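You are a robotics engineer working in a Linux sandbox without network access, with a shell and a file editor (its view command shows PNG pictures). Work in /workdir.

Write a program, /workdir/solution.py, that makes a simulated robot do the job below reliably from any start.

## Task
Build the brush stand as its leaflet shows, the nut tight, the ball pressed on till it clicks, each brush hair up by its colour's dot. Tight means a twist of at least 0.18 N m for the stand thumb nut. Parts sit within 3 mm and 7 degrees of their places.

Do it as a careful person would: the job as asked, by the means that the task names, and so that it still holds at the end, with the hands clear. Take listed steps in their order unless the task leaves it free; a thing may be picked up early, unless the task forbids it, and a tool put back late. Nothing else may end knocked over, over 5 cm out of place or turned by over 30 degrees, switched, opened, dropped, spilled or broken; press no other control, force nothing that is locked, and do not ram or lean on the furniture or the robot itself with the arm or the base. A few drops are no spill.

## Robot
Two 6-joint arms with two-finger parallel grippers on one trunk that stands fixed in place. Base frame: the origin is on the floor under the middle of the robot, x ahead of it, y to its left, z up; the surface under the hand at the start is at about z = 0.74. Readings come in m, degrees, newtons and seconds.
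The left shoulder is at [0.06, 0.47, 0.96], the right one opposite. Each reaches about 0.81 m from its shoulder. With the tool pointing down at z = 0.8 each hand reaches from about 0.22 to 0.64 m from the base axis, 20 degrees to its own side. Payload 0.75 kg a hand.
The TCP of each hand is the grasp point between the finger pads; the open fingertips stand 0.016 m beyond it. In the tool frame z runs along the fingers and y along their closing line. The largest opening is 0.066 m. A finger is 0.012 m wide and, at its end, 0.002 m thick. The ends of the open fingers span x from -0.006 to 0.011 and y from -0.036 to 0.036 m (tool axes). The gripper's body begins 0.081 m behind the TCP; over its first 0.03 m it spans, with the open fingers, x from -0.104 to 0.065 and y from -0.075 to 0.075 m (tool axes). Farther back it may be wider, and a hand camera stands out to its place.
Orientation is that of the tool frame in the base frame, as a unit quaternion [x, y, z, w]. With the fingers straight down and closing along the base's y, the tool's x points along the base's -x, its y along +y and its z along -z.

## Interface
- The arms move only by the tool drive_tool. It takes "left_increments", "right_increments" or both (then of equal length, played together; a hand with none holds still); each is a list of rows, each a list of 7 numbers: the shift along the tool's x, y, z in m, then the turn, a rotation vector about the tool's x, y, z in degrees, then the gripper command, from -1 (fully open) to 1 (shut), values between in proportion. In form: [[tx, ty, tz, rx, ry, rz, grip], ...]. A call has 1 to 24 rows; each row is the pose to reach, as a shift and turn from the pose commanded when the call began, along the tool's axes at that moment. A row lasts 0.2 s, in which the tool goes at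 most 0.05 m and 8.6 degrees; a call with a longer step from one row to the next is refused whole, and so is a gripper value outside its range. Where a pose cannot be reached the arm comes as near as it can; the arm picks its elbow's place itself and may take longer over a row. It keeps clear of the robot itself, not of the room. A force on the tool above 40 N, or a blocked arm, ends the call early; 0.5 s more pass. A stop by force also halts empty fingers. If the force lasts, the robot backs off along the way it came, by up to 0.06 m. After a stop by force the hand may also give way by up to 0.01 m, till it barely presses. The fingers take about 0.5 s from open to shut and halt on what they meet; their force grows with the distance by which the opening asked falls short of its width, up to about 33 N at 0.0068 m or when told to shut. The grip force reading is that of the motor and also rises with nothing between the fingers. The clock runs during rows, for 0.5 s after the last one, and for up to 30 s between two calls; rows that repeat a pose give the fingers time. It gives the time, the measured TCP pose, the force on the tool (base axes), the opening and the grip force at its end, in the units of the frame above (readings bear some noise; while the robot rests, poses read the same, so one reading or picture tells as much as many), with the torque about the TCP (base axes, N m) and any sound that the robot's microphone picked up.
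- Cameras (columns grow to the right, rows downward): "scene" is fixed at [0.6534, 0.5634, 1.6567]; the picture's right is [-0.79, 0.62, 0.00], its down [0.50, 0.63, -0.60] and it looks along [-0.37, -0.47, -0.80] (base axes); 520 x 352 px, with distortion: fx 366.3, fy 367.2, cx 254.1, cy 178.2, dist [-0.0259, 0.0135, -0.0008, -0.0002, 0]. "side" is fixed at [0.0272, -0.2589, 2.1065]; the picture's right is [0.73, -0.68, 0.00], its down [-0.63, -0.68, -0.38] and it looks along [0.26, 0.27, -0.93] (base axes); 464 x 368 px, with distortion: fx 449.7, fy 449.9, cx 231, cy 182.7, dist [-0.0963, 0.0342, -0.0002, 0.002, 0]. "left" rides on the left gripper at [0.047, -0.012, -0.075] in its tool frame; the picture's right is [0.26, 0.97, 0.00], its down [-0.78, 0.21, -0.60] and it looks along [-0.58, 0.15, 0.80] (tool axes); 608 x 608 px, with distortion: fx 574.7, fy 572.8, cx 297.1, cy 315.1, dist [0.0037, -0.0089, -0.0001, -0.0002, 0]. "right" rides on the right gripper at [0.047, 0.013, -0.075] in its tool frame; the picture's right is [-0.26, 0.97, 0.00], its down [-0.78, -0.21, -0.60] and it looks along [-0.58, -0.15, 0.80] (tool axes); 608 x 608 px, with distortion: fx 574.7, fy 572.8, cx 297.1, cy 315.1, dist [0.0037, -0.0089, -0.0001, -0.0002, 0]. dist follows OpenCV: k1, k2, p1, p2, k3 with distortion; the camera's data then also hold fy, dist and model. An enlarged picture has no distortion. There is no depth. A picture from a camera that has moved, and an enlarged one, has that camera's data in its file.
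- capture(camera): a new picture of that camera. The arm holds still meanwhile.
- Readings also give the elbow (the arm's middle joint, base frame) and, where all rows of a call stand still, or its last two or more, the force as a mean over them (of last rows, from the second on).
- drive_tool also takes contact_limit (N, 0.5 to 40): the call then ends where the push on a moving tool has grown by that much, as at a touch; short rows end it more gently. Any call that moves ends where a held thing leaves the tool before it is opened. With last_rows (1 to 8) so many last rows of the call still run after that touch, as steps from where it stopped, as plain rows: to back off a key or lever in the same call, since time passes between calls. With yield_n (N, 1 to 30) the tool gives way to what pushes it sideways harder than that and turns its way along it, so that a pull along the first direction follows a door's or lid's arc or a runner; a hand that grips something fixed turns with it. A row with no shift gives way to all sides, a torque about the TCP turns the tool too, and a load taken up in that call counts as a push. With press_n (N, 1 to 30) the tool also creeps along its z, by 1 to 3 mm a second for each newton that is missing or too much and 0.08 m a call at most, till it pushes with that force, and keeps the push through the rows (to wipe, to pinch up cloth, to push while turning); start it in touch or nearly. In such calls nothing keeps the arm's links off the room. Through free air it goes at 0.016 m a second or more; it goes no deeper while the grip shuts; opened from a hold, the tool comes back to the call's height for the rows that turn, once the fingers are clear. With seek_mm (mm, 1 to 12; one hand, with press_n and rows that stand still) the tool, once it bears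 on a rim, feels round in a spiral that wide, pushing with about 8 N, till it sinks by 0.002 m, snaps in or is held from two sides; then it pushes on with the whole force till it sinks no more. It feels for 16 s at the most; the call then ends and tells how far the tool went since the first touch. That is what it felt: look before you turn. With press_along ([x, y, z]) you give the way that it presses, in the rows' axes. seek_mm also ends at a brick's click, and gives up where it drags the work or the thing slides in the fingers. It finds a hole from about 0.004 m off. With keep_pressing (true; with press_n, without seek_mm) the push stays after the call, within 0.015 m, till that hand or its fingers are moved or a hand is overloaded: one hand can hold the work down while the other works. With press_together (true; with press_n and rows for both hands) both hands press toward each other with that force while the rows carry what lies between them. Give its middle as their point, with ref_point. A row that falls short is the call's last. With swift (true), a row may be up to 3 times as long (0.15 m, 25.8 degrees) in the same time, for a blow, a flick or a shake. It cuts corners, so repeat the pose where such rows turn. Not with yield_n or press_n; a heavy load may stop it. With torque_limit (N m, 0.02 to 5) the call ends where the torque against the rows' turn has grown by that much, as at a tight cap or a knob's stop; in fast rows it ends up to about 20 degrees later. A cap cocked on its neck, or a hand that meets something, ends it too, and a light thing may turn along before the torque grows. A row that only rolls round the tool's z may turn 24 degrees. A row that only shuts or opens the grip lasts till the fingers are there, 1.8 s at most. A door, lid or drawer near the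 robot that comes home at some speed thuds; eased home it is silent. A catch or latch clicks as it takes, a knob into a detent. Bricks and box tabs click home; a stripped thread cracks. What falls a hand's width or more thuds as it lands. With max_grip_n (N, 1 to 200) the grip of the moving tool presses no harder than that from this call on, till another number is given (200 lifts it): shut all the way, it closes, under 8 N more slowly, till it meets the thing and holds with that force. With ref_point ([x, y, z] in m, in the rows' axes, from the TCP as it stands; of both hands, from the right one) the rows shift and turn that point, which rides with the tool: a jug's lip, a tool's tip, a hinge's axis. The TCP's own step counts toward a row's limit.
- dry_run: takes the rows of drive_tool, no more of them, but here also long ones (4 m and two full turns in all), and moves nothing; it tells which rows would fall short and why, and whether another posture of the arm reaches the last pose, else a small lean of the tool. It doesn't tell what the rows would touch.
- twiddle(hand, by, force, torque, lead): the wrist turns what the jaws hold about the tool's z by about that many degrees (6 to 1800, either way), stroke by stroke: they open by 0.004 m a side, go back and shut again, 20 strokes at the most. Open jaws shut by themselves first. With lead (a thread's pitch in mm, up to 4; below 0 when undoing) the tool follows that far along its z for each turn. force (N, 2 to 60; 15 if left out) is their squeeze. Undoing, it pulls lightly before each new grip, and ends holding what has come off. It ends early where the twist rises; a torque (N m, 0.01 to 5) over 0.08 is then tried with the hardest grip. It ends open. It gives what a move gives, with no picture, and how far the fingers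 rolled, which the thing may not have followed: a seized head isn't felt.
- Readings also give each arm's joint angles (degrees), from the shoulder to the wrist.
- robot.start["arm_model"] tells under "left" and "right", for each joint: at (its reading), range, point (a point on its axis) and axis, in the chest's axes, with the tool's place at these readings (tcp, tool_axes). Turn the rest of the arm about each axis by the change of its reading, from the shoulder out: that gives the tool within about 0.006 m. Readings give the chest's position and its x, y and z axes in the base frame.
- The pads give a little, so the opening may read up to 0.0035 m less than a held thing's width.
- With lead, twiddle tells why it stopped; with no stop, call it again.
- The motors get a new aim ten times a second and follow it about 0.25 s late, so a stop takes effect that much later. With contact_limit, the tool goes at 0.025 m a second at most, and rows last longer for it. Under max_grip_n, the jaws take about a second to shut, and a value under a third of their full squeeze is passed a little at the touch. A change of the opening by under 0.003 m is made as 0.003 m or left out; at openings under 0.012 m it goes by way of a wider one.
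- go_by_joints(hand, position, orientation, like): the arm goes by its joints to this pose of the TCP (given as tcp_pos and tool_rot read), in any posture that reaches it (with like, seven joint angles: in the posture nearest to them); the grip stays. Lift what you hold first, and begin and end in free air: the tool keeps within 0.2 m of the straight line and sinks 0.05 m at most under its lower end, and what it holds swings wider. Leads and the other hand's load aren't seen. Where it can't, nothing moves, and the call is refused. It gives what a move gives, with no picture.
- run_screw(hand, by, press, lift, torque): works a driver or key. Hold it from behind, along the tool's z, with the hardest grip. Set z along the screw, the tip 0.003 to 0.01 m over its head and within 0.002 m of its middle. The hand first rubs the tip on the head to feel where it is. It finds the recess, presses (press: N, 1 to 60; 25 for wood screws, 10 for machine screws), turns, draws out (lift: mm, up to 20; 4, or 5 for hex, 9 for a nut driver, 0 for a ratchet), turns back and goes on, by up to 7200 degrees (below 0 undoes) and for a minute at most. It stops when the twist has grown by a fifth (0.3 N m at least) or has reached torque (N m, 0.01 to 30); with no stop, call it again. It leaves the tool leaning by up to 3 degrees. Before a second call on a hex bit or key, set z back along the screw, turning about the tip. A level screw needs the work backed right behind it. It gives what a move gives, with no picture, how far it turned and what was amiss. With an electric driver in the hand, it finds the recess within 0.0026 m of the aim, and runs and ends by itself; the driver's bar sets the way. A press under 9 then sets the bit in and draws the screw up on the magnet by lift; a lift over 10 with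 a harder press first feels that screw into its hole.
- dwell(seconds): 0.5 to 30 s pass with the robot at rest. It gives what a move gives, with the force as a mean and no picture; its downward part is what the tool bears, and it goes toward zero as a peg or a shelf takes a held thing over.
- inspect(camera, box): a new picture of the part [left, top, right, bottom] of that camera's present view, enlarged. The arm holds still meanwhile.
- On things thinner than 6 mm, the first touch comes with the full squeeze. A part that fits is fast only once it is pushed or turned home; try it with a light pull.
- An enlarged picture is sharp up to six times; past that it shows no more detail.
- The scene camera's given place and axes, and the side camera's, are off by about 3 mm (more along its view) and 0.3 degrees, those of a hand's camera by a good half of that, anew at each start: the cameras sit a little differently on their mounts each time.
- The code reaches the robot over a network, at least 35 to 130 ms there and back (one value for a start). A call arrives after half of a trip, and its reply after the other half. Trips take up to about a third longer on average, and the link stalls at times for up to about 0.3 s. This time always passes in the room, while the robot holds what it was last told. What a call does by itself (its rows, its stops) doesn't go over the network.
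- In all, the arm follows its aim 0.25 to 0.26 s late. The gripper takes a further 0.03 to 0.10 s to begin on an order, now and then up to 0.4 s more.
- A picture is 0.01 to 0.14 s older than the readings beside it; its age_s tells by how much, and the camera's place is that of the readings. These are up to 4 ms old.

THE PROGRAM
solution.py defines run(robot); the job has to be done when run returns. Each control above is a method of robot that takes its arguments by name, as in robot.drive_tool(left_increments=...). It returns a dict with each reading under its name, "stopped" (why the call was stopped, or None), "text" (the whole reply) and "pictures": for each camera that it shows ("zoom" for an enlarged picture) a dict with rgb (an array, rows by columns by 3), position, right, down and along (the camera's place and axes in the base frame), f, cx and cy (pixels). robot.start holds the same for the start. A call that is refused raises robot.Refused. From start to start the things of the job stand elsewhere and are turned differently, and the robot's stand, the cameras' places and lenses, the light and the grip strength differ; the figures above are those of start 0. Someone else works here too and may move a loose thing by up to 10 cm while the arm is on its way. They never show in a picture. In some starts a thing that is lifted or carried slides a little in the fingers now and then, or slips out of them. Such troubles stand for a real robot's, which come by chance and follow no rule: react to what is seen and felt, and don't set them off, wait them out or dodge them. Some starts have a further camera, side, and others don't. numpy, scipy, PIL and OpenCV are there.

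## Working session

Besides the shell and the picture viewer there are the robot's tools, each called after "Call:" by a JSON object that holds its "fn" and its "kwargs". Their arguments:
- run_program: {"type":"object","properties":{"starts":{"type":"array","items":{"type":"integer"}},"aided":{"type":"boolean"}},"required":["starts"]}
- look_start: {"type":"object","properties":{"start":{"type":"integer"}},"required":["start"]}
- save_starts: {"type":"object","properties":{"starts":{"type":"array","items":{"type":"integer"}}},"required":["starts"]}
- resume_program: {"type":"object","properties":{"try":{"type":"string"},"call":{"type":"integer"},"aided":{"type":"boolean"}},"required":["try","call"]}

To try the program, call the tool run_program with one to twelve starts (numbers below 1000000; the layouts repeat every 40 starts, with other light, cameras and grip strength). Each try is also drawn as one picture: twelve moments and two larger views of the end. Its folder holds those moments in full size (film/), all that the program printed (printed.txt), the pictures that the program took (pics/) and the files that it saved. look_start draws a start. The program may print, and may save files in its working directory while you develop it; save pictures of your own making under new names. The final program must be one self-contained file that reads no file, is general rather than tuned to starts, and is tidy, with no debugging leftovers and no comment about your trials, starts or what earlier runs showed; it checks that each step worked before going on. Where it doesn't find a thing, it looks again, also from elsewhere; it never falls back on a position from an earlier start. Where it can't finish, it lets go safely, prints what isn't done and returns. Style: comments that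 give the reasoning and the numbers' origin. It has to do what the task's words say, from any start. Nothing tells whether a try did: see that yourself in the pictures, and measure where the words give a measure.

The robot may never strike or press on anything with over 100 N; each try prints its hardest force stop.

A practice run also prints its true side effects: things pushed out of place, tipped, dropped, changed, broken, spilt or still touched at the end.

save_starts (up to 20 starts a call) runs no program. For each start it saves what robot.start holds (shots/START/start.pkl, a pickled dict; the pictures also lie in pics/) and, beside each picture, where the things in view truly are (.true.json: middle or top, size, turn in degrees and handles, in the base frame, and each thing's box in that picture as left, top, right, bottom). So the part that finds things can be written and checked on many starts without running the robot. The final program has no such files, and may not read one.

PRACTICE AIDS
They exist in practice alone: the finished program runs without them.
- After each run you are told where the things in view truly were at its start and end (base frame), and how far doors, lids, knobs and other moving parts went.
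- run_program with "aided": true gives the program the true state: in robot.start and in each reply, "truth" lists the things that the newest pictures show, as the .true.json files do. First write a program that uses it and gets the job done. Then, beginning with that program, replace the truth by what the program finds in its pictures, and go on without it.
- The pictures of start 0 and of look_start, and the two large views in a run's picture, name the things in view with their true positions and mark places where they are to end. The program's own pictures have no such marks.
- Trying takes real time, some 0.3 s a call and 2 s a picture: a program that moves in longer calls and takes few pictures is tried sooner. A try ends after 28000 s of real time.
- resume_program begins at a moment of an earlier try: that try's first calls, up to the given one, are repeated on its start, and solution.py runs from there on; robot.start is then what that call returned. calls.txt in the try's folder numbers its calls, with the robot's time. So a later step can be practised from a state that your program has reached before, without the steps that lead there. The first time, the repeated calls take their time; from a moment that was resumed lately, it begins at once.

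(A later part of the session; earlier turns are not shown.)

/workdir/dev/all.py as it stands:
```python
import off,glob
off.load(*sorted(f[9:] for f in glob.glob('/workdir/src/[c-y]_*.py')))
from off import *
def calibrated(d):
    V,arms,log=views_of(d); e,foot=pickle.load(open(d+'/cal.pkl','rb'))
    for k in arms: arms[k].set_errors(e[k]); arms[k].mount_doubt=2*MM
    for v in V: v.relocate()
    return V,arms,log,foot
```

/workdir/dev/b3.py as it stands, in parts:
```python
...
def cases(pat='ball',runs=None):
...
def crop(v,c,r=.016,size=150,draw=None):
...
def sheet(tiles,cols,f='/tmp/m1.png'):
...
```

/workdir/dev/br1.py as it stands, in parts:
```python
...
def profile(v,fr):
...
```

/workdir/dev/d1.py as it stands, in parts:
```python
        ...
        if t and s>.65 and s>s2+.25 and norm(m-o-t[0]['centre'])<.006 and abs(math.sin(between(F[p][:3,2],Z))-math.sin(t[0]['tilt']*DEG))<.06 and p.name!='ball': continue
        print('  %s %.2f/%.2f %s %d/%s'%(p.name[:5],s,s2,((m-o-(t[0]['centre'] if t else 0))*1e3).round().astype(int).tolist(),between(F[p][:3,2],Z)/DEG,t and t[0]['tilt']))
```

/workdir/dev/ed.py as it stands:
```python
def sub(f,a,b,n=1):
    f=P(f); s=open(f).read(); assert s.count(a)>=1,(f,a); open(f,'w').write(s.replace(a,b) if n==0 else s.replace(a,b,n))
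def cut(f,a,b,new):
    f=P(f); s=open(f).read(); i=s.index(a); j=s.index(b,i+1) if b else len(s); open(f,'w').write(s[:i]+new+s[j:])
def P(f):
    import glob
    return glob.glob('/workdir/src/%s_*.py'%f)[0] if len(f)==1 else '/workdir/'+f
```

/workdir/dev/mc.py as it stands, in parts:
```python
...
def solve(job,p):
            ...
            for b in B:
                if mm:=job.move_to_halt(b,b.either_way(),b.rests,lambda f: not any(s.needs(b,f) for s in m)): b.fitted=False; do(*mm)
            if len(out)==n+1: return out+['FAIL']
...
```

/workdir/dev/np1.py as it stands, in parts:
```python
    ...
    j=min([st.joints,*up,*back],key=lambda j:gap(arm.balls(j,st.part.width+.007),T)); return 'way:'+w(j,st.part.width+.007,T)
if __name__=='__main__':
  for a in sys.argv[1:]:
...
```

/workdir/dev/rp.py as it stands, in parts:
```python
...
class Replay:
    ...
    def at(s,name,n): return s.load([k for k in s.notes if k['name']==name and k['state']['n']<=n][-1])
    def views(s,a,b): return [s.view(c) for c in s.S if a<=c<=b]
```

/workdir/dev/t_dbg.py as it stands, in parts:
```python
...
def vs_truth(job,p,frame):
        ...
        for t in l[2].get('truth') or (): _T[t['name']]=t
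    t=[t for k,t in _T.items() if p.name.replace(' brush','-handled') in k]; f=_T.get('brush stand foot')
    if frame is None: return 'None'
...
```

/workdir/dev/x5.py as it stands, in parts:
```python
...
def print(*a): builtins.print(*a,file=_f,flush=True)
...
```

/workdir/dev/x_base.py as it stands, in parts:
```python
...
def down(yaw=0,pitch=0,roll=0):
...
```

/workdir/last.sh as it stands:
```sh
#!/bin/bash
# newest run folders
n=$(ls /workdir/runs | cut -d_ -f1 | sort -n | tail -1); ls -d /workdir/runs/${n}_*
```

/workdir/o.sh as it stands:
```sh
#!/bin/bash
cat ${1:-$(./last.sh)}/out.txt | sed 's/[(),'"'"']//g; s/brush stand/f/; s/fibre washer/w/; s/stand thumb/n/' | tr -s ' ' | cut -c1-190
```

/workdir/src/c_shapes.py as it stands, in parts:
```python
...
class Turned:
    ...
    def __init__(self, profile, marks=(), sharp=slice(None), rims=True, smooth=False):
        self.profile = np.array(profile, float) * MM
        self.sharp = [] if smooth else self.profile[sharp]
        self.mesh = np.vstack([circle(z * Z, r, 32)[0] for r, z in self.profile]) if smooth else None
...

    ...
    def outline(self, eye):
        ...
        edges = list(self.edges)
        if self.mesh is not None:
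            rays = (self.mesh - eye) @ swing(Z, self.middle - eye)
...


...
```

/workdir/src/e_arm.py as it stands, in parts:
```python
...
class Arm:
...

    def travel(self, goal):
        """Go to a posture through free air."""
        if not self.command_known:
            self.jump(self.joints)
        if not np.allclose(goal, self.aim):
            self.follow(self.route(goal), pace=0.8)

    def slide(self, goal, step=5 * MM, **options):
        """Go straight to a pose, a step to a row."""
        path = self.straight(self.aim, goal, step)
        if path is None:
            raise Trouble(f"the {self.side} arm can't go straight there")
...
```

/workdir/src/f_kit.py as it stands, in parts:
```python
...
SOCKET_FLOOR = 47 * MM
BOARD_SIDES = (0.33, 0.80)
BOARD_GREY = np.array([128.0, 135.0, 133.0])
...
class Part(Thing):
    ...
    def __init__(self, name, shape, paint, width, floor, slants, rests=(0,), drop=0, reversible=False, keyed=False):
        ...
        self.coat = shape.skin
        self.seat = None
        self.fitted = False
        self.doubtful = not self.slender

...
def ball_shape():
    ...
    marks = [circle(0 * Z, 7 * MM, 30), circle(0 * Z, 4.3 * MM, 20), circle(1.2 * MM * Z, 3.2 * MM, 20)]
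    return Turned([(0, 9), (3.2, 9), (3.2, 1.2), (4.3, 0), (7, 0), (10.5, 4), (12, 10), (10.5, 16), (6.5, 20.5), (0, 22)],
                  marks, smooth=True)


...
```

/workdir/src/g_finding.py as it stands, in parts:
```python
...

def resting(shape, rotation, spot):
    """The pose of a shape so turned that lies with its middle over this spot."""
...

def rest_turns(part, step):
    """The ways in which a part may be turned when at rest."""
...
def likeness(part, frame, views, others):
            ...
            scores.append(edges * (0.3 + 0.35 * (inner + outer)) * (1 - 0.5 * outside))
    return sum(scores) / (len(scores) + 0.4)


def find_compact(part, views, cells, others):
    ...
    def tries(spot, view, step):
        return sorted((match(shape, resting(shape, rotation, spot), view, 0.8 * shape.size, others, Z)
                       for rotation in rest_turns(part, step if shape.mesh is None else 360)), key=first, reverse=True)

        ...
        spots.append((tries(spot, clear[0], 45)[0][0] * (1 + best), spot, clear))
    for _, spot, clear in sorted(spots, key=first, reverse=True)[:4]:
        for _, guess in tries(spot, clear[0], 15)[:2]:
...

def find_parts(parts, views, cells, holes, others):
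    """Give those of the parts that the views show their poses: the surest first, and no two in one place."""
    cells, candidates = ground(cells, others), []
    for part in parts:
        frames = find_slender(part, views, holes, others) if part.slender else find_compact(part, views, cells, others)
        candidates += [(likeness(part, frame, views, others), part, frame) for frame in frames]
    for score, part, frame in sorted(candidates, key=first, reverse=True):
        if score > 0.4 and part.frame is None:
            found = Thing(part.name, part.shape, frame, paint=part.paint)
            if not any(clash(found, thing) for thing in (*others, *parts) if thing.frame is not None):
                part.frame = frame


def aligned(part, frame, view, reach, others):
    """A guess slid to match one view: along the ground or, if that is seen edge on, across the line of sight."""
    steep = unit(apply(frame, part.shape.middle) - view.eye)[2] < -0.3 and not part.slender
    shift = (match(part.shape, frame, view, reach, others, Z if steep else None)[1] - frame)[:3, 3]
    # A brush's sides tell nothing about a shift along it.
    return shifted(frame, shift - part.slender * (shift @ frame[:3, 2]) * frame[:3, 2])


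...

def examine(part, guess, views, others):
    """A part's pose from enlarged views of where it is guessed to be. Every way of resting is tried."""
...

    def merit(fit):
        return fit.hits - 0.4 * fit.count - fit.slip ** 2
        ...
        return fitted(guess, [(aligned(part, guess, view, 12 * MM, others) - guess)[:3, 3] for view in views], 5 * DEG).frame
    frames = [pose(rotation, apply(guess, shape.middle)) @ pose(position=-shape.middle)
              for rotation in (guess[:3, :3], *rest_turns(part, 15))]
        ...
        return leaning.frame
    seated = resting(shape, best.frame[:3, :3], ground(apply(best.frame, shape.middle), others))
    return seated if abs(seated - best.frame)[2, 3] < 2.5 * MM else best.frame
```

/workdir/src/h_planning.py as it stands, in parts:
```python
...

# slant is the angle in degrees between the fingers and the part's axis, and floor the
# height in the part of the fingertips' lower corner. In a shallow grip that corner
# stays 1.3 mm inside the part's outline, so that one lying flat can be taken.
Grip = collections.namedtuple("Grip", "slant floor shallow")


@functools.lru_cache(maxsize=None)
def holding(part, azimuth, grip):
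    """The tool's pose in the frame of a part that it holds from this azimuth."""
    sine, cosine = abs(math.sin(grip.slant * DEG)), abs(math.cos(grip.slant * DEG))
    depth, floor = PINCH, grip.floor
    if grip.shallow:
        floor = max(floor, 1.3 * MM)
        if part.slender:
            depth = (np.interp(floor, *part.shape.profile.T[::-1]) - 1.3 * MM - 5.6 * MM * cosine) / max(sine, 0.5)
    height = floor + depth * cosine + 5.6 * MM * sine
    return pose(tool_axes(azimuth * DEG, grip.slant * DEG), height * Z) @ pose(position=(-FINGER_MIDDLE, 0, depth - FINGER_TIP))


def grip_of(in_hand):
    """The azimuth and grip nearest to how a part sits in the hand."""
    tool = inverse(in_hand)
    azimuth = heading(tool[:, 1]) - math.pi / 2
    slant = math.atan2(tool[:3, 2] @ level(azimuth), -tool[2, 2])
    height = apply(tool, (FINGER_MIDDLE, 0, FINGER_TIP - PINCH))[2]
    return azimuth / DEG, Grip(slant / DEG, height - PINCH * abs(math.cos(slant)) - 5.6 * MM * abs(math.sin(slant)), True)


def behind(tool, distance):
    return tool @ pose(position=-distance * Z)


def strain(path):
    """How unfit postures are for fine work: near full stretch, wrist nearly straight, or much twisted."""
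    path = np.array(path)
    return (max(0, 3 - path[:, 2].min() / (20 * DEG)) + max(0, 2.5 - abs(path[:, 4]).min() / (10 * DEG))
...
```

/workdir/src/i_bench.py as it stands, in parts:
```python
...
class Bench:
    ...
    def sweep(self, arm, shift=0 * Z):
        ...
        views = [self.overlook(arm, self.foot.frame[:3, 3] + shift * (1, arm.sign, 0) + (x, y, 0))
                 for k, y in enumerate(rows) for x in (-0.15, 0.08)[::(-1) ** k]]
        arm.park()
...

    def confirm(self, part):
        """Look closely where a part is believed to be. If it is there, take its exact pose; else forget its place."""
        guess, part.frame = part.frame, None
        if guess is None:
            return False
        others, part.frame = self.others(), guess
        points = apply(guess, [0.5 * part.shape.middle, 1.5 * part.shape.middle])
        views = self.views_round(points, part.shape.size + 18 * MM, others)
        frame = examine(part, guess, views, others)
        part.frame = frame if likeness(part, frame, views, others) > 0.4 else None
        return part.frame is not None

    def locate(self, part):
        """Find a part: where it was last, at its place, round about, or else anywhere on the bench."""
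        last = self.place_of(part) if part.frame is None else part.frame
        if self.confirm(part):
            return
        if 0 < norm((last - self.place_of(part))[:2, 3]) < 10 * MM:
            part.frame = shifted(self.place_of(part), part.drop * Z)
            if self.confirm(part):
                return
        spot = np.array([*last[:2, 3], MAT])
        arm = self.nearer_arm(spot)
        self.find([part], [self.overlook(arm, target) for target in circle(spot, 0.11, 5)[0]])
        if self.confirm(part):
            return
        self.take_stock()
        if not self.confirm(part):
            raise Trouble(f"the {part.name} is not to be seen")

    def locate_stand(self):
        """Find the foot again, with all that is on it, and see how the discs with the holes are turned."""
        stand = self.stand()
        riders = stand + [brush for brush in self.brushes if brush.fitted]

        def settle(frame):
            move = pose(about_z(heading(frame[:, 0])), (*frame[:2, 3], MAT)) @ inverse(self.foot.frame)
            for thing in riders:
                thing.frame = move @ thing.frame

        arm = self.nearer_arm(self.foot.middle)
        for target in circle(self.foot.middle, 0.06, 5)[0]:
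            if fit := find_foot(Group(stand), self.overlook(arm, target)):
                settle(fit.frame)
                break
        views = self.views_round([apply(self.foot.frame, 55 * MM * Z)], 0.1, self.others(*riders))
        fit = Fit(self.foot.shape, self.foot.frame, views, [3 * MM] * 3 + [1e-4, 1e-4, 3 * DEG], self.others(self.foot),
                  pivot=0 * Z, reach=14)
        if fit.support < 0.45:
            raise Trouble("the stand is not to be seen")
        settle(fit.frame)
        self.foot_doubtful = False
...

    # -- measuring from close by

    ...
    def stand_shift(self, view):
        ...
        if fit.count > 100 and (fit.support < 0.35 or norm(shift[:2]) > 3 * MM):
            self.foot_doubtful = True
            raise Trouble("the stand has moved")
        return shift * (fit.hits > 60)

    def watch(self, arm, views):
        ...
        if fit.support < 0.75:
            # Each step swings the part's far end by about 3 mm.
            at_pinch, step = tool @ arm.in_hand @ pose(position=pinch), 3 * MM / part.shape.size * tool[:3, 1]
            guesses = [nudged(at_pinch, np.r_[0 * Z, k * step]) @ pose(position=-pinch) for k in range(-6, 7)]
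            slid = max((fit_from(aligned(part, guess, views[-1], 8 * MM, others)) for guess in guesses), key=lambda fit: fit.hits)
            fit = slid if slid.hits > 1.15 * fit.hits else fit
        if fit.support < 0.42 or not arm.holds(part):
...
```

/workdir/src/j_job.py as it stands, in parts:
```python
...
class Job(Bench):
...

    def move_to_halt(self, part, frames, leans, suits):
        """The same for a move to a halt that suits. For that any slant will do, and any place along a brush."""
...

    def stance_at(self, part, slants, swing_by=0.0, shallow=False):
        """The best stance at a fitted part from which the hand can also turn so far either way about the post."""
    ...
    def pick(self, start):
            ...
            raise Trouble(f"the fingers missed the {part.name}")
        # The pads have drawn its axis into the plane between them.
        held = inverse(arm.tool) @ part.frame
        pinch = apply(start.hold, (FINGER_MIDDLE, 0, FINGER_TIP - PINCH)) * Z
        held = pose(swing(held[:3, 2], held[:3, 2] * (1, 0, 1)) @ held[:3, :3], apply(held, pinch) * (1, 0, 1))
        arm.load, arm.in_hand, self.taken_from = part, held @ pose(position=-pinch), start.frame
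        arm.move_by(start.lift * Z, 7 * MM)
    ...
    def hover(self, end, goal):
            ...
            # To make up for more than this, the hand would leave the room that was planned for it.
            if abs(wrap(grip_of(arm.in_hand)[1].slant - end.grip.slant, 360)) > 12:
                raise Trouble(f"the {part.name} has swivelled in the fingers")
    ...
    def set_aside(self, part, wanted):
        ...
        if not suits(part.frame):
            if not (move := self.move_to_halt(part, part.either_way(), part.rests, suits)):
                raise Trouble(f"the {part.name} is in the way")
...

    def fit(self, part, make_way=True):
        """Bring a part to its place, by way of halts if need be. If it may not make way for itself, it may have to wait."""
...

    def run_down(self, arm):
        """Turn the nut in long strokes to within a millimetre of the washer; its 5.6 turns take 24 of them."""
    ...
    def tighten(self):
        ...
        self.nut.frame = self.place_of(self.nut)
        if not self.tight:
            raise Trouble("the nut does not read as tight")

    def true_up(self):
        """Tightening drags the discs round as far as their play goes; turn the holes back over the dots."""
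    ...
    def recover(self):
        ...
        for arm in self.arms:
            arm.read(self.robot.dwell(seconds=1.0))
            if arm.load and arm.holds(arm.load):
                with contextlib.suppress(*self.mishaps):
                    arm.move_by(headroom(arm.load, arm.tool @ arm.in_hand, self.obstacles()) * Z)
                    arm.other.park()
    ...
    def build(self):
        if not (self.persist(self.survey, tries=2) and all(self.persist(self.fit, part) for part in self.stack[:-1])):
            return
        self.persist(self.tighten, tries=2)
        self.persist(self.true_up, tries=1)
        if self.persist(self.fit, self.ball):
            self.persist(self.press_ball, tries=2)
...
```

```bash
cd /workdir && sed -i 's/BOARD_SIDES = (0.33, 0.80)/BOARD_SIDES = (0.32, 0.80)/' src/f_kit.py && cat > dev/f4.py <<'E'
"""ranked candidates of the small parts in the surveys"""
from rp import *
import re,resource
def true_places(R,job,r):
    T={}
    for nm,k,x in R.log:
        if x.get('call',99)<=65:
            for t in x.get('truth') or (): T.setdefault(t['name'],np.array(t['centre']))
    o=(job.foot.frame[:3,3]-T['brush stand foot'])*(1,1,0); P={p.name:[c+o for n,c in T.items() if p.name.replace(' brush','-handled') in n] for p in job.parts}; P={n:c[0] for n,c in P.items() if c}
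    txt=open('/workdir/runs/%s/out.txt'%r).read()
    if m:=re.search(r'confirm ball True.* at (\[.*\])',txt): P['ball']=job.foot.frame[:3,3]+np.array(eval(m[1]))*MM
    return P
def setup(r):
    R=Replay(r); job,_=R.at('find',65); V=R.views(0,65); job.find_fixtures(V,job.foot.frame@pose(position=-.03*X)); return R,job,V,true_places(R,job,r)
if __name__=='__main__':
  for r in sys.argv[1:]:
    R,job,V,P=setup(r); after=[k for k in R.notes if k['state']['n']>=65 and k['state']['parts'][0]['frame'] is not None][0]['state']['parts']
    for p,s in zip(job.parts,after): p.frame=s['frame'] if p.keyed or p.slender else None
    O=job.others(); cells=ground(apply(job.board,.03*X)+grid((.54,1.2),CELL),O); out=[]
    for p in job.stack:
        if not p.keyed:
            C=sorted([(likeness(p,f,V,O),apply(f,p.shape.middle)) for f in find_compact(p,V,cells,O)],key=first,reverse=True)
            t=P.get(p.name,0*Z); good=[s for s,c in C if norm(c-t)<.012]; bad=[(s,c) for s,c in C if norm(c-t)>=.012]
            g=max(good,default=0); b=max(bad,key=first,default=(0,0*Z))
            out.append('%s %.2f/%.2f'%(p.name[:2],g,b[0])+(' !!%s'%((b[1]-job.foot.frame[:3,3])*1e3).round().astype(int) if g<b[0]+.1 or g<.45 else ''))
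    print(r,*out,flush=True)
E
(./py dev/f4.py 041_start8{1,2,3,4,5,6} > /tmp/a.txt 2>&1 &  ./py dev/f4.py 041_start8{7,8,9} 041_start9{3,4} 040_start24; wait; cat /tmp/a.txt); grep "confirm ball True" runs/041_start94/out.txt | head -1
```

```text
041_start87 sh 1.41/0.91 lo 1.13/0.65 wa 1.58/0.00 th 1.57/0.00 ba 0.00/1.21 !![ -92 -133   10]
041_start81 sh 1.18/1.08 !![127 171  25] lo 1.54/0.41 wa 1.57/0.00 th 1.53/0.00 ba 1.32/0.46
Traceback (most recent call last):
  File "/workdir/dev/f4.py", line 17, in <module>
    R,job,V,P=setup(r); after=[k for k in R.notes if k['state']['n']>=65 and k['state']['parts'][0]['frame'] is not None][0]['state']['parts']
              ~~~~~^^^
  File "/workdir/dev/f4.py", line 14, in setup
    R=Replay(r); job,_=R.at('find',65); V=R.views(0,65); job.find_fixtures(V,job.foot.frame@pose(position=-.03*X)); return R,job,V,true_places(R,job,r)
                       ~~~~^^^^^^^^^^^
  File "/workdir/dev/rp.py", line 14, in at
    def at(s,name,n): return s.load([k for k in s.notes if k['name']==name and k['state']['n']<=n][-1])
                                    ~~~~~~~~~~~~~~~~~~~~~~~~~~~~~~~~~~~~~~~~~~~~~~~~~~~~~~~~~~~~~~^^^^
IndexError: list index out of range
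[979]  confirm ball True 0.77 lean 170 at [-221, -96, -2] cpu 3Traceback (most recent call last):
  File "/workdir/dev/f4.py", line 17, in <module>
    R,job,V,P=setup(r); after=[k for k in R.notes if k['state']['n']>=65 and k['state']['parts'][0]['frame'] is not None][0]['state']['parts']
              ~~~~~^^^
  File "/workdir/dev/f4.py", line 14, in setup
    R=Replay(r); job,_=R.at('find',65); V=R.views(0,65); job.find_fixtures(V,job.foot.frame@pose(position=-.03*X)); return R,job,V,true_places(R,job,r)
                       ~~~~^^^^^^^^^^^
  File "/workdir/dev/rp.py", line 14, in at
    def at(s,name,n): return s.load([k for k in s.notes if k['name']==name and k['state']['n']<=n][-1])
                                    ~~~~~~~~~~~~~~~~~~~~~~~~~~~~~~~~~~~~~~~~~~~~~~~~~~~~~~~~~~~~~~^^^^
IndexError: list index out of range
```

```bash
cd /workdir && cat > /tmp/e.py <<'E'
from ed import *
sub('dev/f4.py',"R=Replay(r); job,_=R.at('find',65); V=R.views(0,65)","R=Replay(r); R.n=[k for k in R.notes if k['name']=='find'][0]['state']['n']; job,_=R.at('find',R.n); V=R.views(0,R.n)")
sub('dev/f4.py',"k['state']['n']>=65 and ","")
E
./py /tmp/e.py; (./py dev/f4.py 041_start8{2,3,4,5,6} > /tmp/a.txt 2>&1 &  ./py dev/f4.py 041_start8{8,9} 041_start9{3,4} 040_start24; wait; cat /tmp/a.txt)
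cat > /tmp/t.py <<'E'
from f4 import *
from b3 import crop,sheet
T=[]
for r,i,c in(('041_start94',7,None),('041_start89',1,None),('040_start24',7,(-185,-158,9))):
    R,job,V,P=setup(r); p=job.stack[i]; c=P[p.name] if c is None else job.foot.frame[:3,3]+np.array(c)*MM
    W=[v for v in clearest(V,c[None],[]) if v.shows(v.pixels(c))][:5]; print(r,len(W))
    for v in (W*5)[:5]:
        T.append(crop(v,c,.04,120)); m=v.painted(p.paint); v.rgb=np.uint8(np.dstack([m]*3)*255); T.append(crop(v,c,.04,120))
sheet(T,10)
E
./py /tmp/t.py
```

```text
041_start88 sh 1.44/0.64 lo 1.44/0.53 wa 1.54/0.00 th 1.37/0.00 ba 0.00/1.33 !![-150  -55   10]
041_start89 sh 0.35/0.70 !![-243   98  -11] lo 1.38/0.63 wa 1.50/0.00 th 1.41/0.10 ba 0.00/1.28 !![150 103  -4]
041_start93 sh 1.43/0.65 lo 1.32/0.82 wa 1.51/0.00 th 1.53/0.00 ba 1.21/0.50
041_start94 sh 1.17/0.55 lo 1.50/0.47 wa 1.52/0.00 th 1.39/0.48 ba 1.17/0.00
040_start24 sh 1.08/0.72 lo 1.45/0.82 wa 1.53/0.00 th 1.44/0.18 ba 0.00/0.92 !![-184 -156    4]
041_start82 sh 1.07/0.73 lo 0.00/0.61 !![-259   25  -13] wa 1.52/0.00 th 1.40/0.00 ba 1.03/0.55
041_start83 sh 1.42/0.88 lo 1.28/0.46 wa 1.55/0.00 th 1.43/0.08 ba 0.00/1.22 !![-186   65    9]
041_start84 sh 0.97/0.51 lo 1.49/0.50 wa 1.54/0.00 th 1.54/0.00 ba 1.01/0.31
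041_start85 sh 1.45/0.29 lo 1.53/0.56 wa 1.57/0.00 th 1.48/0.00 ba 0.93/0.35
041_start86 sh 1.41/0.42 lo 1.46/0.50 wa 1.57/0.00 th 1.50/0.00 ba 1.16/0.69
041_start94 1
041_start89 3
040_start24 5
```

View /tmp/m1.png

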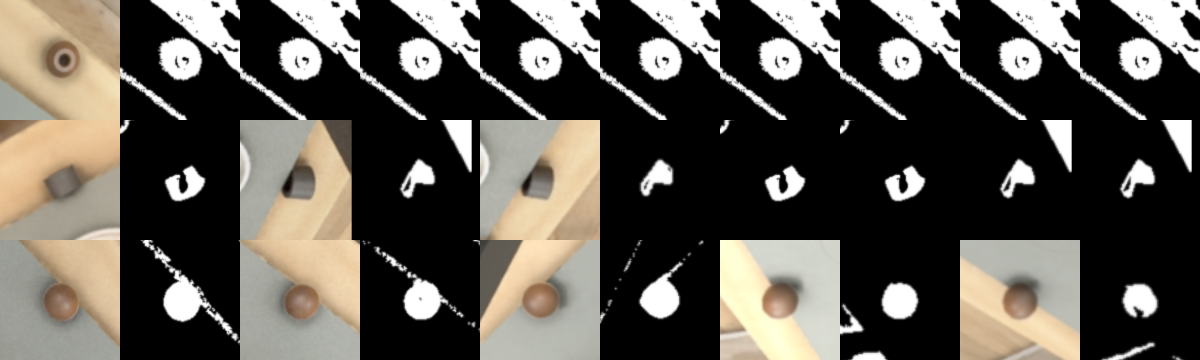

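```bash
cd /workdir && cat > /tmp/e2.py <<'E'
from ed import *
# ---- ball
sub('f','''    return Turned([(0, 9), (3.2, 9), (3.2, 1.2), (4.3, 0), (7, 0), (10.5, 4), (12, 10), (10.5, 16), (6.5, 20.5), (0, 22)],
                  marks, smooth=True)
''','''    shape = Turned([(0, 9), (3.2, 9), (3.2, 1.2), (4.3, 0), (7, 0), (10.5, 4), (12, 10), (10.5, 16), (6.5, 20.5), (0, 22)],
                   marks, smooth=True)
    shape.middle = 10 * MM * Z
    return shape
''')
sub('f','''        self.seat = None
''','''        self.seat = None
        self.guesses = []
''')
sub('g','''def examine(part, guess, views, others):''','''def ball_turns(shape, guess, views, others):
    """How the ball may be turned: as its hole shows, a dark spot in a lighter ring, or else so that no view faces the hole."""
    turns = np.array([about_z(azimuth) @ about_y(lean) for lean in np.arange(0, 181, 4) * DEG
                      for azimuth in np.linspace(0, 2 * math.pi, 1 + int(90 * math.sin(lean)), endpoint=False)])
    face = np.array([circle(-shape.middle, radius, 12)[0] for radius in (1.8 * MM, 5.6 * MM)])
    contrast, facing = np.zeros((2, len(turns)))
    for view, slip in zip(views, matched(shape, guess, views, 14 * MM, others)[1]):
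        middle = apply(guess, shape.middle) + slip
        points = middle + np.einsum("nij,rkj->rnki", turns, face)
        spot, ring = view.colours(view.pixels(points)).sum(-1)
        square_on = (turns[..., 2] * unit(points[0, :, 0] - view.eye)).sum(1) * view.sees(points[0, :, 0], others)
        # The hole is under half as bright as the face round it; shading alone makes under a fifth.
        contrast += np.clip(3 * square_on - 0.3, 0, 1) * (0.8 - spot.mean(1) / (np.percentile(ring, 20, axis=1) + 1))
        facing = np.maximum(facing, square_on)
    return turns[[contrast.argmax()]] if contrast.max() > 0.1 else turns[facing < 0.3], contrast.max()


def examine(part, guess, views, others):''')
E
./py /tmp/e2.py; cat > /tmp/t.py <<'E'
from b3 import *
T=[]
for r,n,txt,job,p,V,fr in cases('ball True'):
    if fr is None or r[-2:] in('85','86') and n>730: continue
    g=pose(None,p.middle-p.shape.middle); O=job.others(p)
    turns,c=ball_turns(p.shape,g,V,O); S=matched(p.shape,g,V,.014,O)[1]
    fr=pose(turns[0],p.middle)@pose(position=-p.shape.middle)
    t=np.hstack([crop(v,p.middle+s,size=100,draw=v.pixels(s+apply(fr,circle(0*Z,.007,12)[0])) if len(turns)==1 else None) for v,s in list(zip(V*2,S*2))[:3]]); cv2.putText(t,'%s:%d L%.0f %.2f'%(r[-2:],n,between(fr[:3,2],Z)/DEG,c),(2,12),0,.45,(255,255,0),1); T.append(t)
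sheet(T,5)
E
./py /tmp/t.py
```

```text
(no output)
```

View /tmp/m1.png

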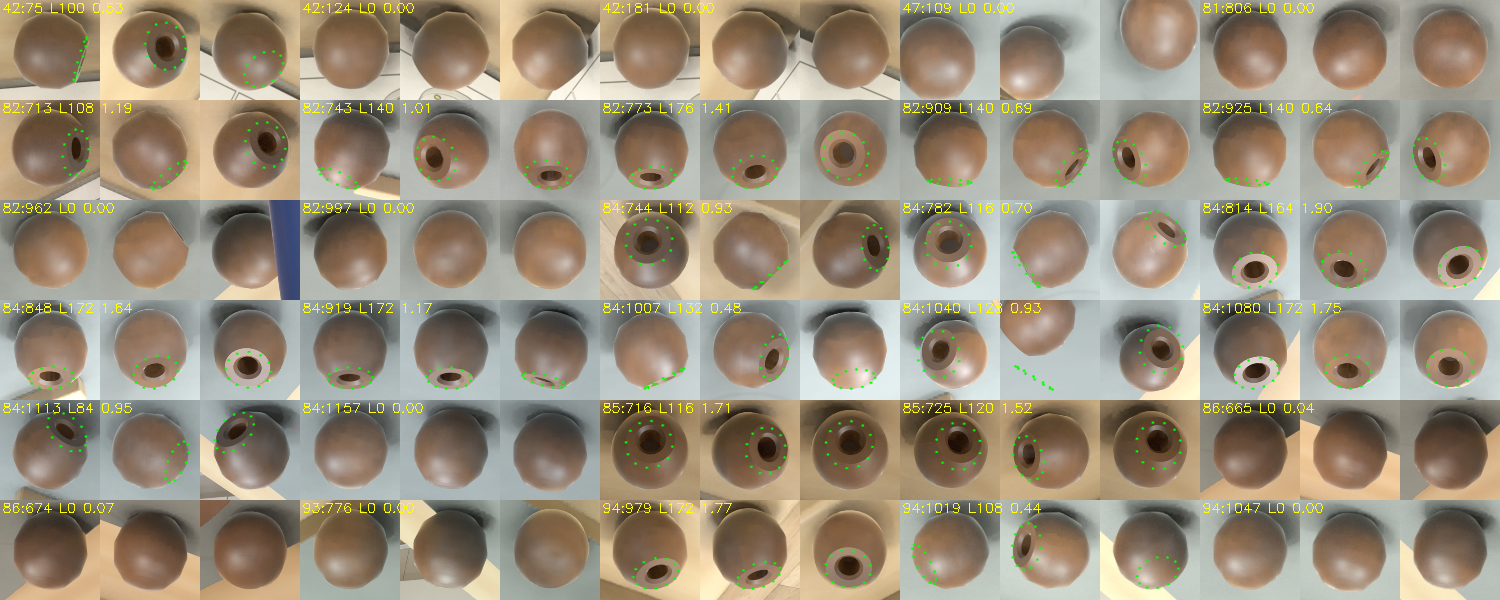

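```bash
cd /workdir && cat > /tmp/e3.py <<'E'
from ed import *
cut('g','def ball_turns(','def examine(','''def find_hole(shape, middle, views, others):
    """The ball's turn as told by its hole, a dark spot in a lighter ring; None if no view shows that."""
    turns = np.array([about_z(azimuth) @ about_y(lean) for lean in np.arange(0, 181, 4) * DEG
                      for azimuth in np.linspace(0, 2 * math.pi, 1 + int(90 * math.sin(lean)), endpoint=False)])
    face = np.array([circle(1.2 * MM * Z, 1.8 * MM, 12)[0], circle(0 * Z, 5.6 * MM, 12)[0]]) - shape.middle
    contrast = np.zeros(len(turns))
    for view, slip in zip(views, matched(shape, pose(position=middle - shape.middle), views, 14 * MM, others)[1]):
        points = middle + slip + np.einsum("nij,rkj->rnki", turns, face)
        spot, ring = view.colours(view.pixels(points)).sum(-1)
        facing = (turns[..., 2] * unit(points[0, :, 0] - view.eye)).sum(1) * view.sees(points[0, :, 0], others)
        # The hole is under half as bright as the face round it, while shading alone takes off up to a fifth.
        contrast += np.clip(3 * facing - 0.3, 0, 1) * (0.8 - spot.mean(1) / (np.percentile(ring, 20, axis=1) + 1))
    return turns[contrast.argmax()] if contrast.max() > 0.2 else None


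''')
cut('g','    frames = [pose(rotation, apply(guess, shape.middle))','    seated = resting','''    middle = apply(guess, shape.middle)
    if shape.smooth and (rotation := find_hole(shape, middle, views, others)) is not None:
        best = leaning(centred(shape, rotation, middle))
    else:
        frames = [centred(shape, rotation, middle) for rotation in rest_turns(part, 15)]
        tries = sorted(((*matched(shape, frame, views, 14 * MM, others), frame) for frame in frames), key=first, reverse=True)
        best = max((fitted(frame, slips, 1e-4) for _, slips, frame in tries[:16]), key=merit)
        # It may also lean on something. A ring of eight holes leaves such a disc's turn unsure by 45 degrees.
        odd = max(leaning(best.frame), leaning(guess), key=merit)
        odd = max(odd, leaning(odd.frame @ pose(about_z(45 * DEG)), 3 * MM), key=merit)
        best = odd if merit(odd) > merit(best) + 0.15 * best.count else best
''')
sub('g','''    def merit(fit):''','''    def leaning(frame, reach=14 * MM):
        return fitted(frame, matched(shape, frame, views, reach, others)[1], 10 * DEG)

    def merit(fit):''')
cut('g','def resting(','def rest_turns(','''def centred(shape, rotation, middle):
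    return pose(rotation, middle - rotation @ shape.middle)


def resting(shape, rotation, spot):
    """The pose of a shape so turned that lies with its middle over this spot."""
    frame = centred(shape, rotation, spot)
    return shifted(frame, (spot[2] - apply(frame, shape.skin)[:, 2].min()) * Z)


''')
sub('c',"        self.sharp = [] if smooth else","        self.smooth = smooth\n        self.sharp = [] if smooth else")
sub('c',"        if self.mesh is not None:","        if self.smooth:")
sub('g',"step if shape.mesh is None else 360","360 if shape.smooth else step")
sub('g','''    return sum(scores) / (len(scores) + 0.4)
''','''    # Nothing hangs in the air; from afar, heights are good to about 5 mm.
    skin = apply(frame, part.shape.skin)
    aloft = max((skin - ground(skin, others))[:, 2].min() - 5 * MM, 0)
    return sum(scores) / (len(scores) + 0.4) / (1 + aloft / (5 * MM))
''')
sub('g',"sorted(spots, key=first, reverse=True)[:4]","sorted(spots, key=first, reverse=True)[:5]")
cut('g','def find_parts(','def aligned(','''def find_parts(parts, views, cells, holes, others):
    """Give those of the parts that the views show their poses: the surest first, and no two in one place.

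    Each also gets all its fair guesses, best first, to be looked at closely.
    """
    cells, candidates = ground(cells, others), []
    for part in parts:
        frames = find_slender(part, views, holes, others) if part.slender else find_compact(part, views, cells, others)
        candidates += [(likeness(part, frame, views, others), part, frame) for frame in frames]
        part.guesses = []
    for score, part, frame in sorted(candidates, key=first, reverse=True):
        found = Thing(part.name, part.shape, frame, paint=part.paint)
        known = [thing for thing in (*others, *parts) if thing.frame is not None and thing is not part]
        if score > 0.2 and not any(clash(found, thing) for thing in known):
            part.guesses.append(frame)
            if score > 0.4 and part.frame is None:
                part.frame = frame


''')
# ---- bench
sub('i',"for x in (-0.15, 0.08)[::(-1) ** k]]","for x in (-0.21, -0.05, 0.11)[::(-1) ** k]]")
cut('i','    def confirm(self, part):','    def locate_stand(','''    def confirm(self, part):
        """Look closely where a part is believed to be. If it is there, take its exact pose; else forget its place."""
        others = self.others(part)
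        for _ in range(2):
            believed = part.middle
            views = self.views_round(apply(part.frame, np.outer((0.5, 1.5), part.shape.middle)), part.shape.size + 18 * MM, others)
            part.frame = examine(part, part.frame, views, others)
            if likeness(part, part.frame, views, others) < 0.4:
                part.frame = None
                return False
            # Farther off than this, it may have been cut by a picture's edge.
            if norm(part.middle - believed) < 10 * MM:
                break
        return True

    def guesses(self, part):
        """Where to look for a part: where it was last, at its place, round about, and then anywhere on the bench."""
        last = self.place_of(part) if part.frame is None else part.frame
        if part.frame is not None:
            yield last
            if norm((last - self.place_of(part))[:2, 3]) < 10 * MM:
                yield shifted(self.place_of(part), part.drop * Z)
        yield from part.guesses
        spot = np.array([*last[:2, 3], MAT])
        arm = self.nearer_arm(spot)
        self.find([part], [self.overlook(arm, target) for target in circle(spot, 0.11, 5)[0]])
        yield from part.guesses[:4]
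        self.take_stock()
        yield from part.guesses

    def locate(self, part):
        tried = []
        for guess in self.guesses(part):
            middle, part.frame = apply(guess, part.shape.middle), None
            if all(norm(middle - other) > 10 * MM for other in tried):
                tried.append(middle)
                part.frame = guess
                if self.confirm(part):
                    part.guesses = []
                    return
        raise Trouble(f"the {part.name} is not to be seen")

    def move_stand(self, frame):
        """Take the foot to be in this pose, level on the board, and all that is on it to have gone along."""
        move = pose(about_z(heading(frame[:, 0])), (*frame[:2, 3], MAT)) @ inverse(self.foot.frame)
        for thing in (self.foot, *(part for part in self.parts if part.fitted)):
            thing.frame = move @ thing.frame

    def fit_disc(self, disc, views, doubt):
        """A fit of a disc on the post; its square hole lets it turn by 4 degrees either way."""
        return max((Fit(disc.shape, disc.frame @ pose(about_z(angle * DEG)), views, [doubt, doubt, 0.3 * MM, 1e-4, 1e-4, 4 * DEG],
                        self.others(disc), reach=10) for angle in (0, -4, 4, -8, 8)), key=lambda fit: fit.hits)

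''')
cut('i','    def locate_stand(','    # -- measuring from close by','''    def locate_stand(self):
        """Find the foot again, with all that is on it, and see how the discs with the holes are turned."""
        arm = self.nearer_arm(self.foot.middle)
        for target in circle(self.foot.middle, 0.06, 5)[0]:
            if fit := find_foot(Group(self.stand()), self.overlook(arm, target)):
                self.move_stand(fit.frame)
                break
        loose = self.others(self.foot, *(part for part in self.parts if part.fitted))
        views = self.views_round([apply(self.foot.frame, 55 * MM * Z)], 0.1, loose)
        fit = Fit(self.foot.shape, self.foot.frame, views, [3 * MM] * 3 + [1e-4, 1e-4, 3 * DEG], self.others(self.foot),
                  pivot=0 * Z, reach=14)
        if fit.support < 0.45:
            raise Trouble("the stand is not to be seen")
        self.move_stand(fit.frame)
        self.foot_doubtful = False
        for disc in (self.sockets, self.guide):
            if disc.fitted:
                disc.frame = self.fit_disc(disc, views, 0.5 * MM).frame
                self.centre(disc)

''')
sub('i','''            guesses = [nudged(at_pinch, np.r_[0 * Z, k * step]) @ pose(position=-pinch) for k in range(-6, 7)]
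''','''            guesses = [nudged(at_pinch, np.r_[0 * Z, k * step]) @ pose(position=-pinch)
                       for k in ([0] if part.shape.smooth else range(-6, 7))]
''')
sub('i',"# Each step swings the part's far end by about 3 mm.","# Each step swings the part's far end by about 3 mm. One outline of the ball can't tell its swing.")
# ---- planning
cut('h','# slant is the angle in degrees','def behind(','''# slant is the angle in degrees between the fingers and the part's axis, and floor the
# height in the part of the fingertips' lower corner. In a shallow grip that corner
# stays 1.3 mm inside the part's outline, so that one lying flat can be taken.
# Only the ball can be held with a roll, the pads not square to its axis.
Grip = collections.namedtuple("Grip", "slant floor shallow roll", defaults=[0])


@functools.lru_cache(maxsize=50000)
def holding(part, azimuth, grip):
    """The tool's pose in the frame of a part that it holds from this azimuth."""
    sine, cosine = abs(math.sin(grip.slant * DEG)), abs(math.cos(grip.slant * DEG))
    depth, floor = PINCH, grip.floor
    if grip.shallow and part.slender:
        depth = (np.interp(floor, *part.shape.profile.T[::-1]) - 1.3 * MM - 5.6 * MM * cosine) / max(sine, 0.5)
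    elif grip.shallow and abs(grip.slant) < 70:
        floor = max(floor, 1.3 * MM)
    pinch = pose(tool_axes(azimuth * DEG, grip.slant * DEG, grip.roll * DEG), (floor + depth * cosine + 5.6 * MM * sine) * Z)
    return pinch @ pose(position=(-FINGER_MIDDLE, 0, depth - FINGER_TIP))


def grip_of(in_hand):
    """The azimuth and grip nearest to how a part sits in the hand."""
    tool = inverse(in_hand)
    sense = 1 if np.cross(tool[:3, 2], tool[:3, 1])[2] > 0 else -1
    if abs(tool[2, 1]) < 0.15:
        azimuth, roll = heading(tool[:, 1]) - math.pi / 2, 0
    else:
        azimuth, roll = heading(sense * tool[:, 2]), math.atan(-tool[2, 1] / tool[2, 0])
    slant = math.atan2(tool[:3, 2] @ level(azimuth), -tool[2, 2])
    height = apply(tool, (FINGER_MIDDLE, 0, FINGER_TIP - PINCH))[2]
    floor = height - PINCH * abs(math.cos(slant)) - 5.6 * MM * abs(math.sin(slant))
    return azimuth / DEG, Grip(slant / DEG, floor, True, roll / DEG)


''')
cut('j','    def move_to_halt(','    def stance_at(','''    def move_to_halt(self, part, frames, leans, suits, rolls=(0,)):
        """The same for a move to a halt that suits. For that any slant will do, and other places along the part."""
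        offsets = (0, -33, 32, -63) if part.slender else (0,) if part is self.ball else (0, -3, 3)
        unsuited = []
        for offset, shallow in [(0, False)] + [(offset, True) for offset in offsets]:
            grips = [Grip(slant, part.floor + offset * MM, shallow, roll) for slant in range(-170, 180, 10) for roll in rolls]
            starts = [start for start in stances(self.arms, part, frames, grips) if start.crowding < math.inf]
            for lean in leans if starts else ():
                ends = stances(self.arms, part, self.halts(part, lean), sorted({start.grip for start in starts}))
                while move := best_move(starts, [end for end in ends if end.frame.tobytes() not in unsuited]):
                    if suits(move[1].frame):
                        return move
                    unsuited.append(move[1].frame.tobytes())
        return None

    def plan(self, part):
        """A part's next move, on a way to its place with as few halts as can be; None if there is none."""
        def by_one_halt(frames):
            return self.move_to_halt(part, frames, part.rests if part.slender else [0], lambda frame: self.move_home(part, [frame]))

        if not self.move_home(part, [shifted(self.place_of(part), part.drop * Z)]):
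            return None
        frames = part.either_way()
        if part not in (self.nut, self.ball):
            return self.move_home(part, frames) or by_one_halt(frames)
        # The lean of a nut or ball is known well enough only when it stands on its flat.
        return (part.axis[2] > 0.94 and self.move_home(part, frames) or by_one_halt(frames)
                or self.move_to_halt(part, frames, part.rests[1:], lambda frame: by_one_halt([frame]))
                or self.any_move(part, lambda frame: True))

    def any_move(self, part, suits):
        """A move to a halt that suits, however the part then lies."""
        return (self.move_to_halt(part, part.either_way(), part.rests, suits)
                or part is self.ball and self.move_to_halt(part, [part.frame], part.rests, suits, (-75, -50, -25, 25, 50, 75)) or None)

    @contextlib.contextmanager
    def supposing(self, frames):
        """For planning: as if these parts were in these poses."""
        real = {part: part.frame for part in frames}
        try:
            for part in frames:
                part.frame = frames[part]
            yield
        finally:
            for part in real:
                part.frame = real[part]

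    def blockers(self, part):
        """A move that a part would have without some of the others, and those others."""
        def without(others):
            with self.supposing({other: shifted(other.frame, -Z) for other in others}):
                return self.plan(part)

        blockers = [other for other in self.others(part) if other in self.parts and (other.slender or not other.fitted)]
        move = without(blockers)
        for other in sorted(blockers, key=lambda other: -norm(other.middle - part.middle)) if move else ():
            rest = [thing for thing in blockers if thing is not other]
            if better := (without(rest) if any(stance.needs(other, other.frame) for stance in move) else move):
                move, blockers = better, rest
        if not (move and blockers):
            raise Trouble(f"no grip reaches the {part.name}")
        return move, blockers

''')
sub('j',"if not (move := self.move_to_halt(part, part.either_way(), part.rests, suits)):","if not (move := self.any_move(part, suits)):")
sub('j','''    def fit(self, part, make_way=True):''','''    def bring_forward(self, part):
        """Move a part out from behind the post, if the stand will bar the way to it by the time of its turn."""
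        def handy(frame):
            with self.supposing({other: self.place_of(other) for other in self.stack[:self.stack.index(part)]} | {part: frame}):
                return self.plan(part)

        if part.frame is not None and not handy(part.frame):
            self.locate(part)
            if not handy(part.frame) and (move := self.any_move(part, handy)):
                self.carry(*move)

    def fit(self, part, make_way=True):''')
sub('j','''        # The pads have drawn its axis into the plane between them.
        held = inverse(arm.tool) @ part.frame
        pinch = apply(start.hold, (FINGER_MIDDLE, 0, FINGER_TIP - PINCH)) * Z
        held = pose(swing(held[:3, 2], held[:3, 2] * (1, 0, 1)) @ held[:3, :3], apply(held, pinch) * (1, 0, 1))
''','''        # The pads have drawn it, and in a square grip its whole axis, into the plane between them.
        held = inverse(arm.tool) @ part.frame
        pinch = apply(start.hold, (FINGER_MIDDLE, 0, FINGER_TIP - PINCH)) * Z
        axis = held[:3, 2] * (1, start.grip.roll != 0, 1)
        held = pose(swing(held[:3, 2], axis) @ held[:3, :3], apply(held, pinch) * (1, 0, 1))
''')
sub('j','''            if abs(wrap(grip_of(arm.in_hand)[1].slant - end.grip.slant, 360)) > 12:''','''            if between(arm.in_hand[:3, 2], end.hold[2, :3]) > 14 * DEG:''')
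cut('j','    def run_down(','    def true_up(','''    def follow_nut(self, arm, grip, doubt=(1e-5, 1e-5, 2 * MM)):
        """See where the strokes have dragged the stand and how high the nut is on it, and go to this grip on the nut."""
        view = arm.look()
        fit = self.fit_disc(self.guide, [view], 3 * MM)
        if fit.support < 0.35:
            raise Trouble("the stand has moved")
        self.move_stand(shifted(self.foot.frame, (fit.frame - self.guide.frame)[:3, 3]))
        self.guide.frame = fit.frame
        self.centre(self.guide)
        self.measure(self.nut, [view], 2 * MM, doubt)
        arm.slide(shifted(grip, self.nut.frame[:3, 3]))

    def run_down(self, arm):
        """Turn the nut in long strokes to within a millimetre of the washer; its 5.6 turns take 24 of them."""
        arm.follow(arm.arc(arm.aim, self.foot.middle, 42 * DEG))
        grip = shifted(arm.aimed, -self.nut.frame[:3, 3] - 0.5 * MM * Z)
        # The first picture fixes where the rod is as seen from here, so that the others give the nut's height.
        self.follow_nut(arm, grip, (2 * MM, 2 * MM, 1e-5))
        for _ in range(36):
            height = (self.nut.frame - self.place_of(self.nut))[2, 3]
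            if height < 1 * MM or self.stroke(arm, -84 * DEG) > TIGHT and height < 2 * MM:
                return
            self.follow_nut(arm, grip)
        raise Trouble("the nut does not run down its thread")

    def tighten(self):
        """Screw the nut down. The arms can't point straight down at the post, so the hand swings round it.

        The full grip slips on the nut at 0.2 to 0.3 N m, which makes it a torque wrench. The twist
        is read at rest, when it has already eased by a fifth, so a reading of TIGHT is on the safe side.
        """
        self.nut.doubtful = True
        self.fit(self.nut)
        stance = self.stance_at(self.nut, self.nut.slants, 42 * DEG)
        arm, firm = stance.arm, 0
        self.approach(stance)
        self.run_down(arm)
        # A long slip would walk the fingers off the nut, so the last strokes are short.
        # The swing to where they begin shows what the joints' friction alone reads as.
        arm.follow(arm.arc(arm.aim, self.foot.middle, -24 * DEG))
        friction, grip = max(arm.twist, 0), shifted(arm.aimed, -self.nut.frame[:3, 3])
        for _ in range(36):
            self.follow_nut(arm, grip)
            firm += self.stroke(arm, -36 * DEG, 3) - friction >= TIGHT
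            if firm == 5:
                break
        self.tight = firm > 1
        self.let_go(arm, stance.opening)
        self.nut.frame = self.place_of(self.nut)
        if not self.tight:
            raise Trouble("the nut does not read as tight")

''')
sub('j','''            arm.read(self.robot.dwell(seconds=1.0))
''','''            arm.read(self.robot.dwell(seconds=1.0))
            if self.board is not None and gap(arm.balls(arm.joints, carried=arm.carried), self.stand()) < 25 * MM:
                self.foot_doubtful = True
''')
sub('j','''        if not self.tight:
            raise Trouble("the nut does not read as tight")''','''        self.foot_doubtful = True
        if not self.tight:
            raise Trouble("the nut does not read as tight")''')
sub('j','''        if not (self.persist(self.survey, tries=2) and all(self.persist(self.fit, part) for part in self.stack[:-1])):
            return
        self.persist(self.tighten, tries=2)
        self.persist(self.true_up, tries=1)
''','''        if not self.persist(self.survey, tries=3):
            return
        for part in self.stack[3:]:
            self.persist(self.bring_forward, part, tries=2)
        if not all(self.persist(self.fit, part) for part in self.stack[:-1]):
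            return
        self.persist(self.tighten, tries=4)
        self.persist(self.true_up, tries=2)
''')
# ---- wrist crossing
cut('e','    def travel(self, goal):','    def slide(','''    def travel(self, goal):
        """Go to a posture through free air. Rows can't bend the wrist through straight, so that is left to a jump."""
        if not self.command_known:
            self.jump(self.joints)
        if not np.allclose(goal, self.aim):
            for _, (corner, *rest) in itertools.groupby(self.route(goal), key=lambda joints: joints[4] > 0):
                if corner[4] * self.aim[4] < 0:
                    self.jump(corner)
                self.follow([corner, *rest], pace=0.8)

''')
sub('dev/mc.py',"job.move_to_halt(b,b.either_way(),b.rests,","job.any_move(b,")
E
./py /tmp/e3.py; cat > /tmp/t.py <<'E'
from rp import *
from mc import solve
import time
p=stack_parts()[-1]
for az,g in ((30,Grip(20,.003,False,50)),(200,Grip(-120,.005,False,-25)),(100,Grip(120,.005,False,75))): print(np.round(np.hstack(grip_of(inverse(holding(p,az,g)))),3))
for a in sys.argv[1:]:
    r,n=a.split(':'); R=Replay(r); job,(p,*_)=R.at('plan',int(n)); job.board=job.foot.frame@pose(position=-.03*X); job.fixtures=[*furniture(),*board_fixtures(job.board),job.fixtures[-1]]
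    t=time.time(); print(a,solve(job,p),round(time.time()-t))
E
./py /tmp/t.py 041_start85:716 041_start86:665 041_start87:239 041_start88:247 041_start89:169; ./o.sh runs/041_start94 | sed -n '/PLAN black/,$p' | head -24 | cut -c1-150
```

```text
[30.    20.     0.003  1.    50.   ]
[-160.    -120.       0.005    1.     -25.   ]
[100.    120.      0.005   1.     75.   ]
041_start85:716 ['FAIL'] 1
041_start86:665 ['FAIL'] 4
041_start87:239 ['FAIL'] 5
041_start88:247 ['l35s>0'] 5
041_start89:169 ['FAIL'] 18
[1102] PLAN black brush right slant 65 strain 0.4 1.3 crowd 0.0 0.8 cpu 1
[1108] measure 0.96/70 err [1.3 0.2 3.7] lean 4/T179 h -43.0
[1111] measure 0.95/142 err [0.9 0.6 3.7] lean 7/T179 h -42.5
[1114] picked 7.9 [33.3]
[1118] watch 0.95/133 SLID [-1.8 0.1 8.9] [ 0. -5.6 -0.1] err [-0.6 0.1 4.5] lean 6/T174
[1118] stand 0.58/627 [-0.4 0. -0.5]
[1118] TROUBLE in home_in : the right arm cant go straight there []
[1121] STOPPED drive_tool stopped in row 1 right hand: the force on the tool changed by as much as was asked; the commanded pose now lies on the rows 
[1123] DONE recover
[1132] confirm black brush False 0.29 err [134.4 32.4 217.7] lean 5/T90 cpu 1
[1142] FIND cpu 1 missing [black brush] [black brush None]
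[1169] FIND cpu 5 missing [] []
[1169] DONE take_stock
[1176] confirm black brush False 0.31 err [-40.6 -5.3 75.8] lean 53/T90 cpu 1
[1176] TROUBLE in locate : the black brush is not to be seen [0.31]
[1178] DONE recover
[1204] FIND cpu 4 missing [] []
[1204] DONE take_stock
[1211] confirm black brush True 0.50 err [-31.7 -45.2 -7.2] lean 94/T90 cpu 1
[1211] NO PLAN black brush cpu 6
```

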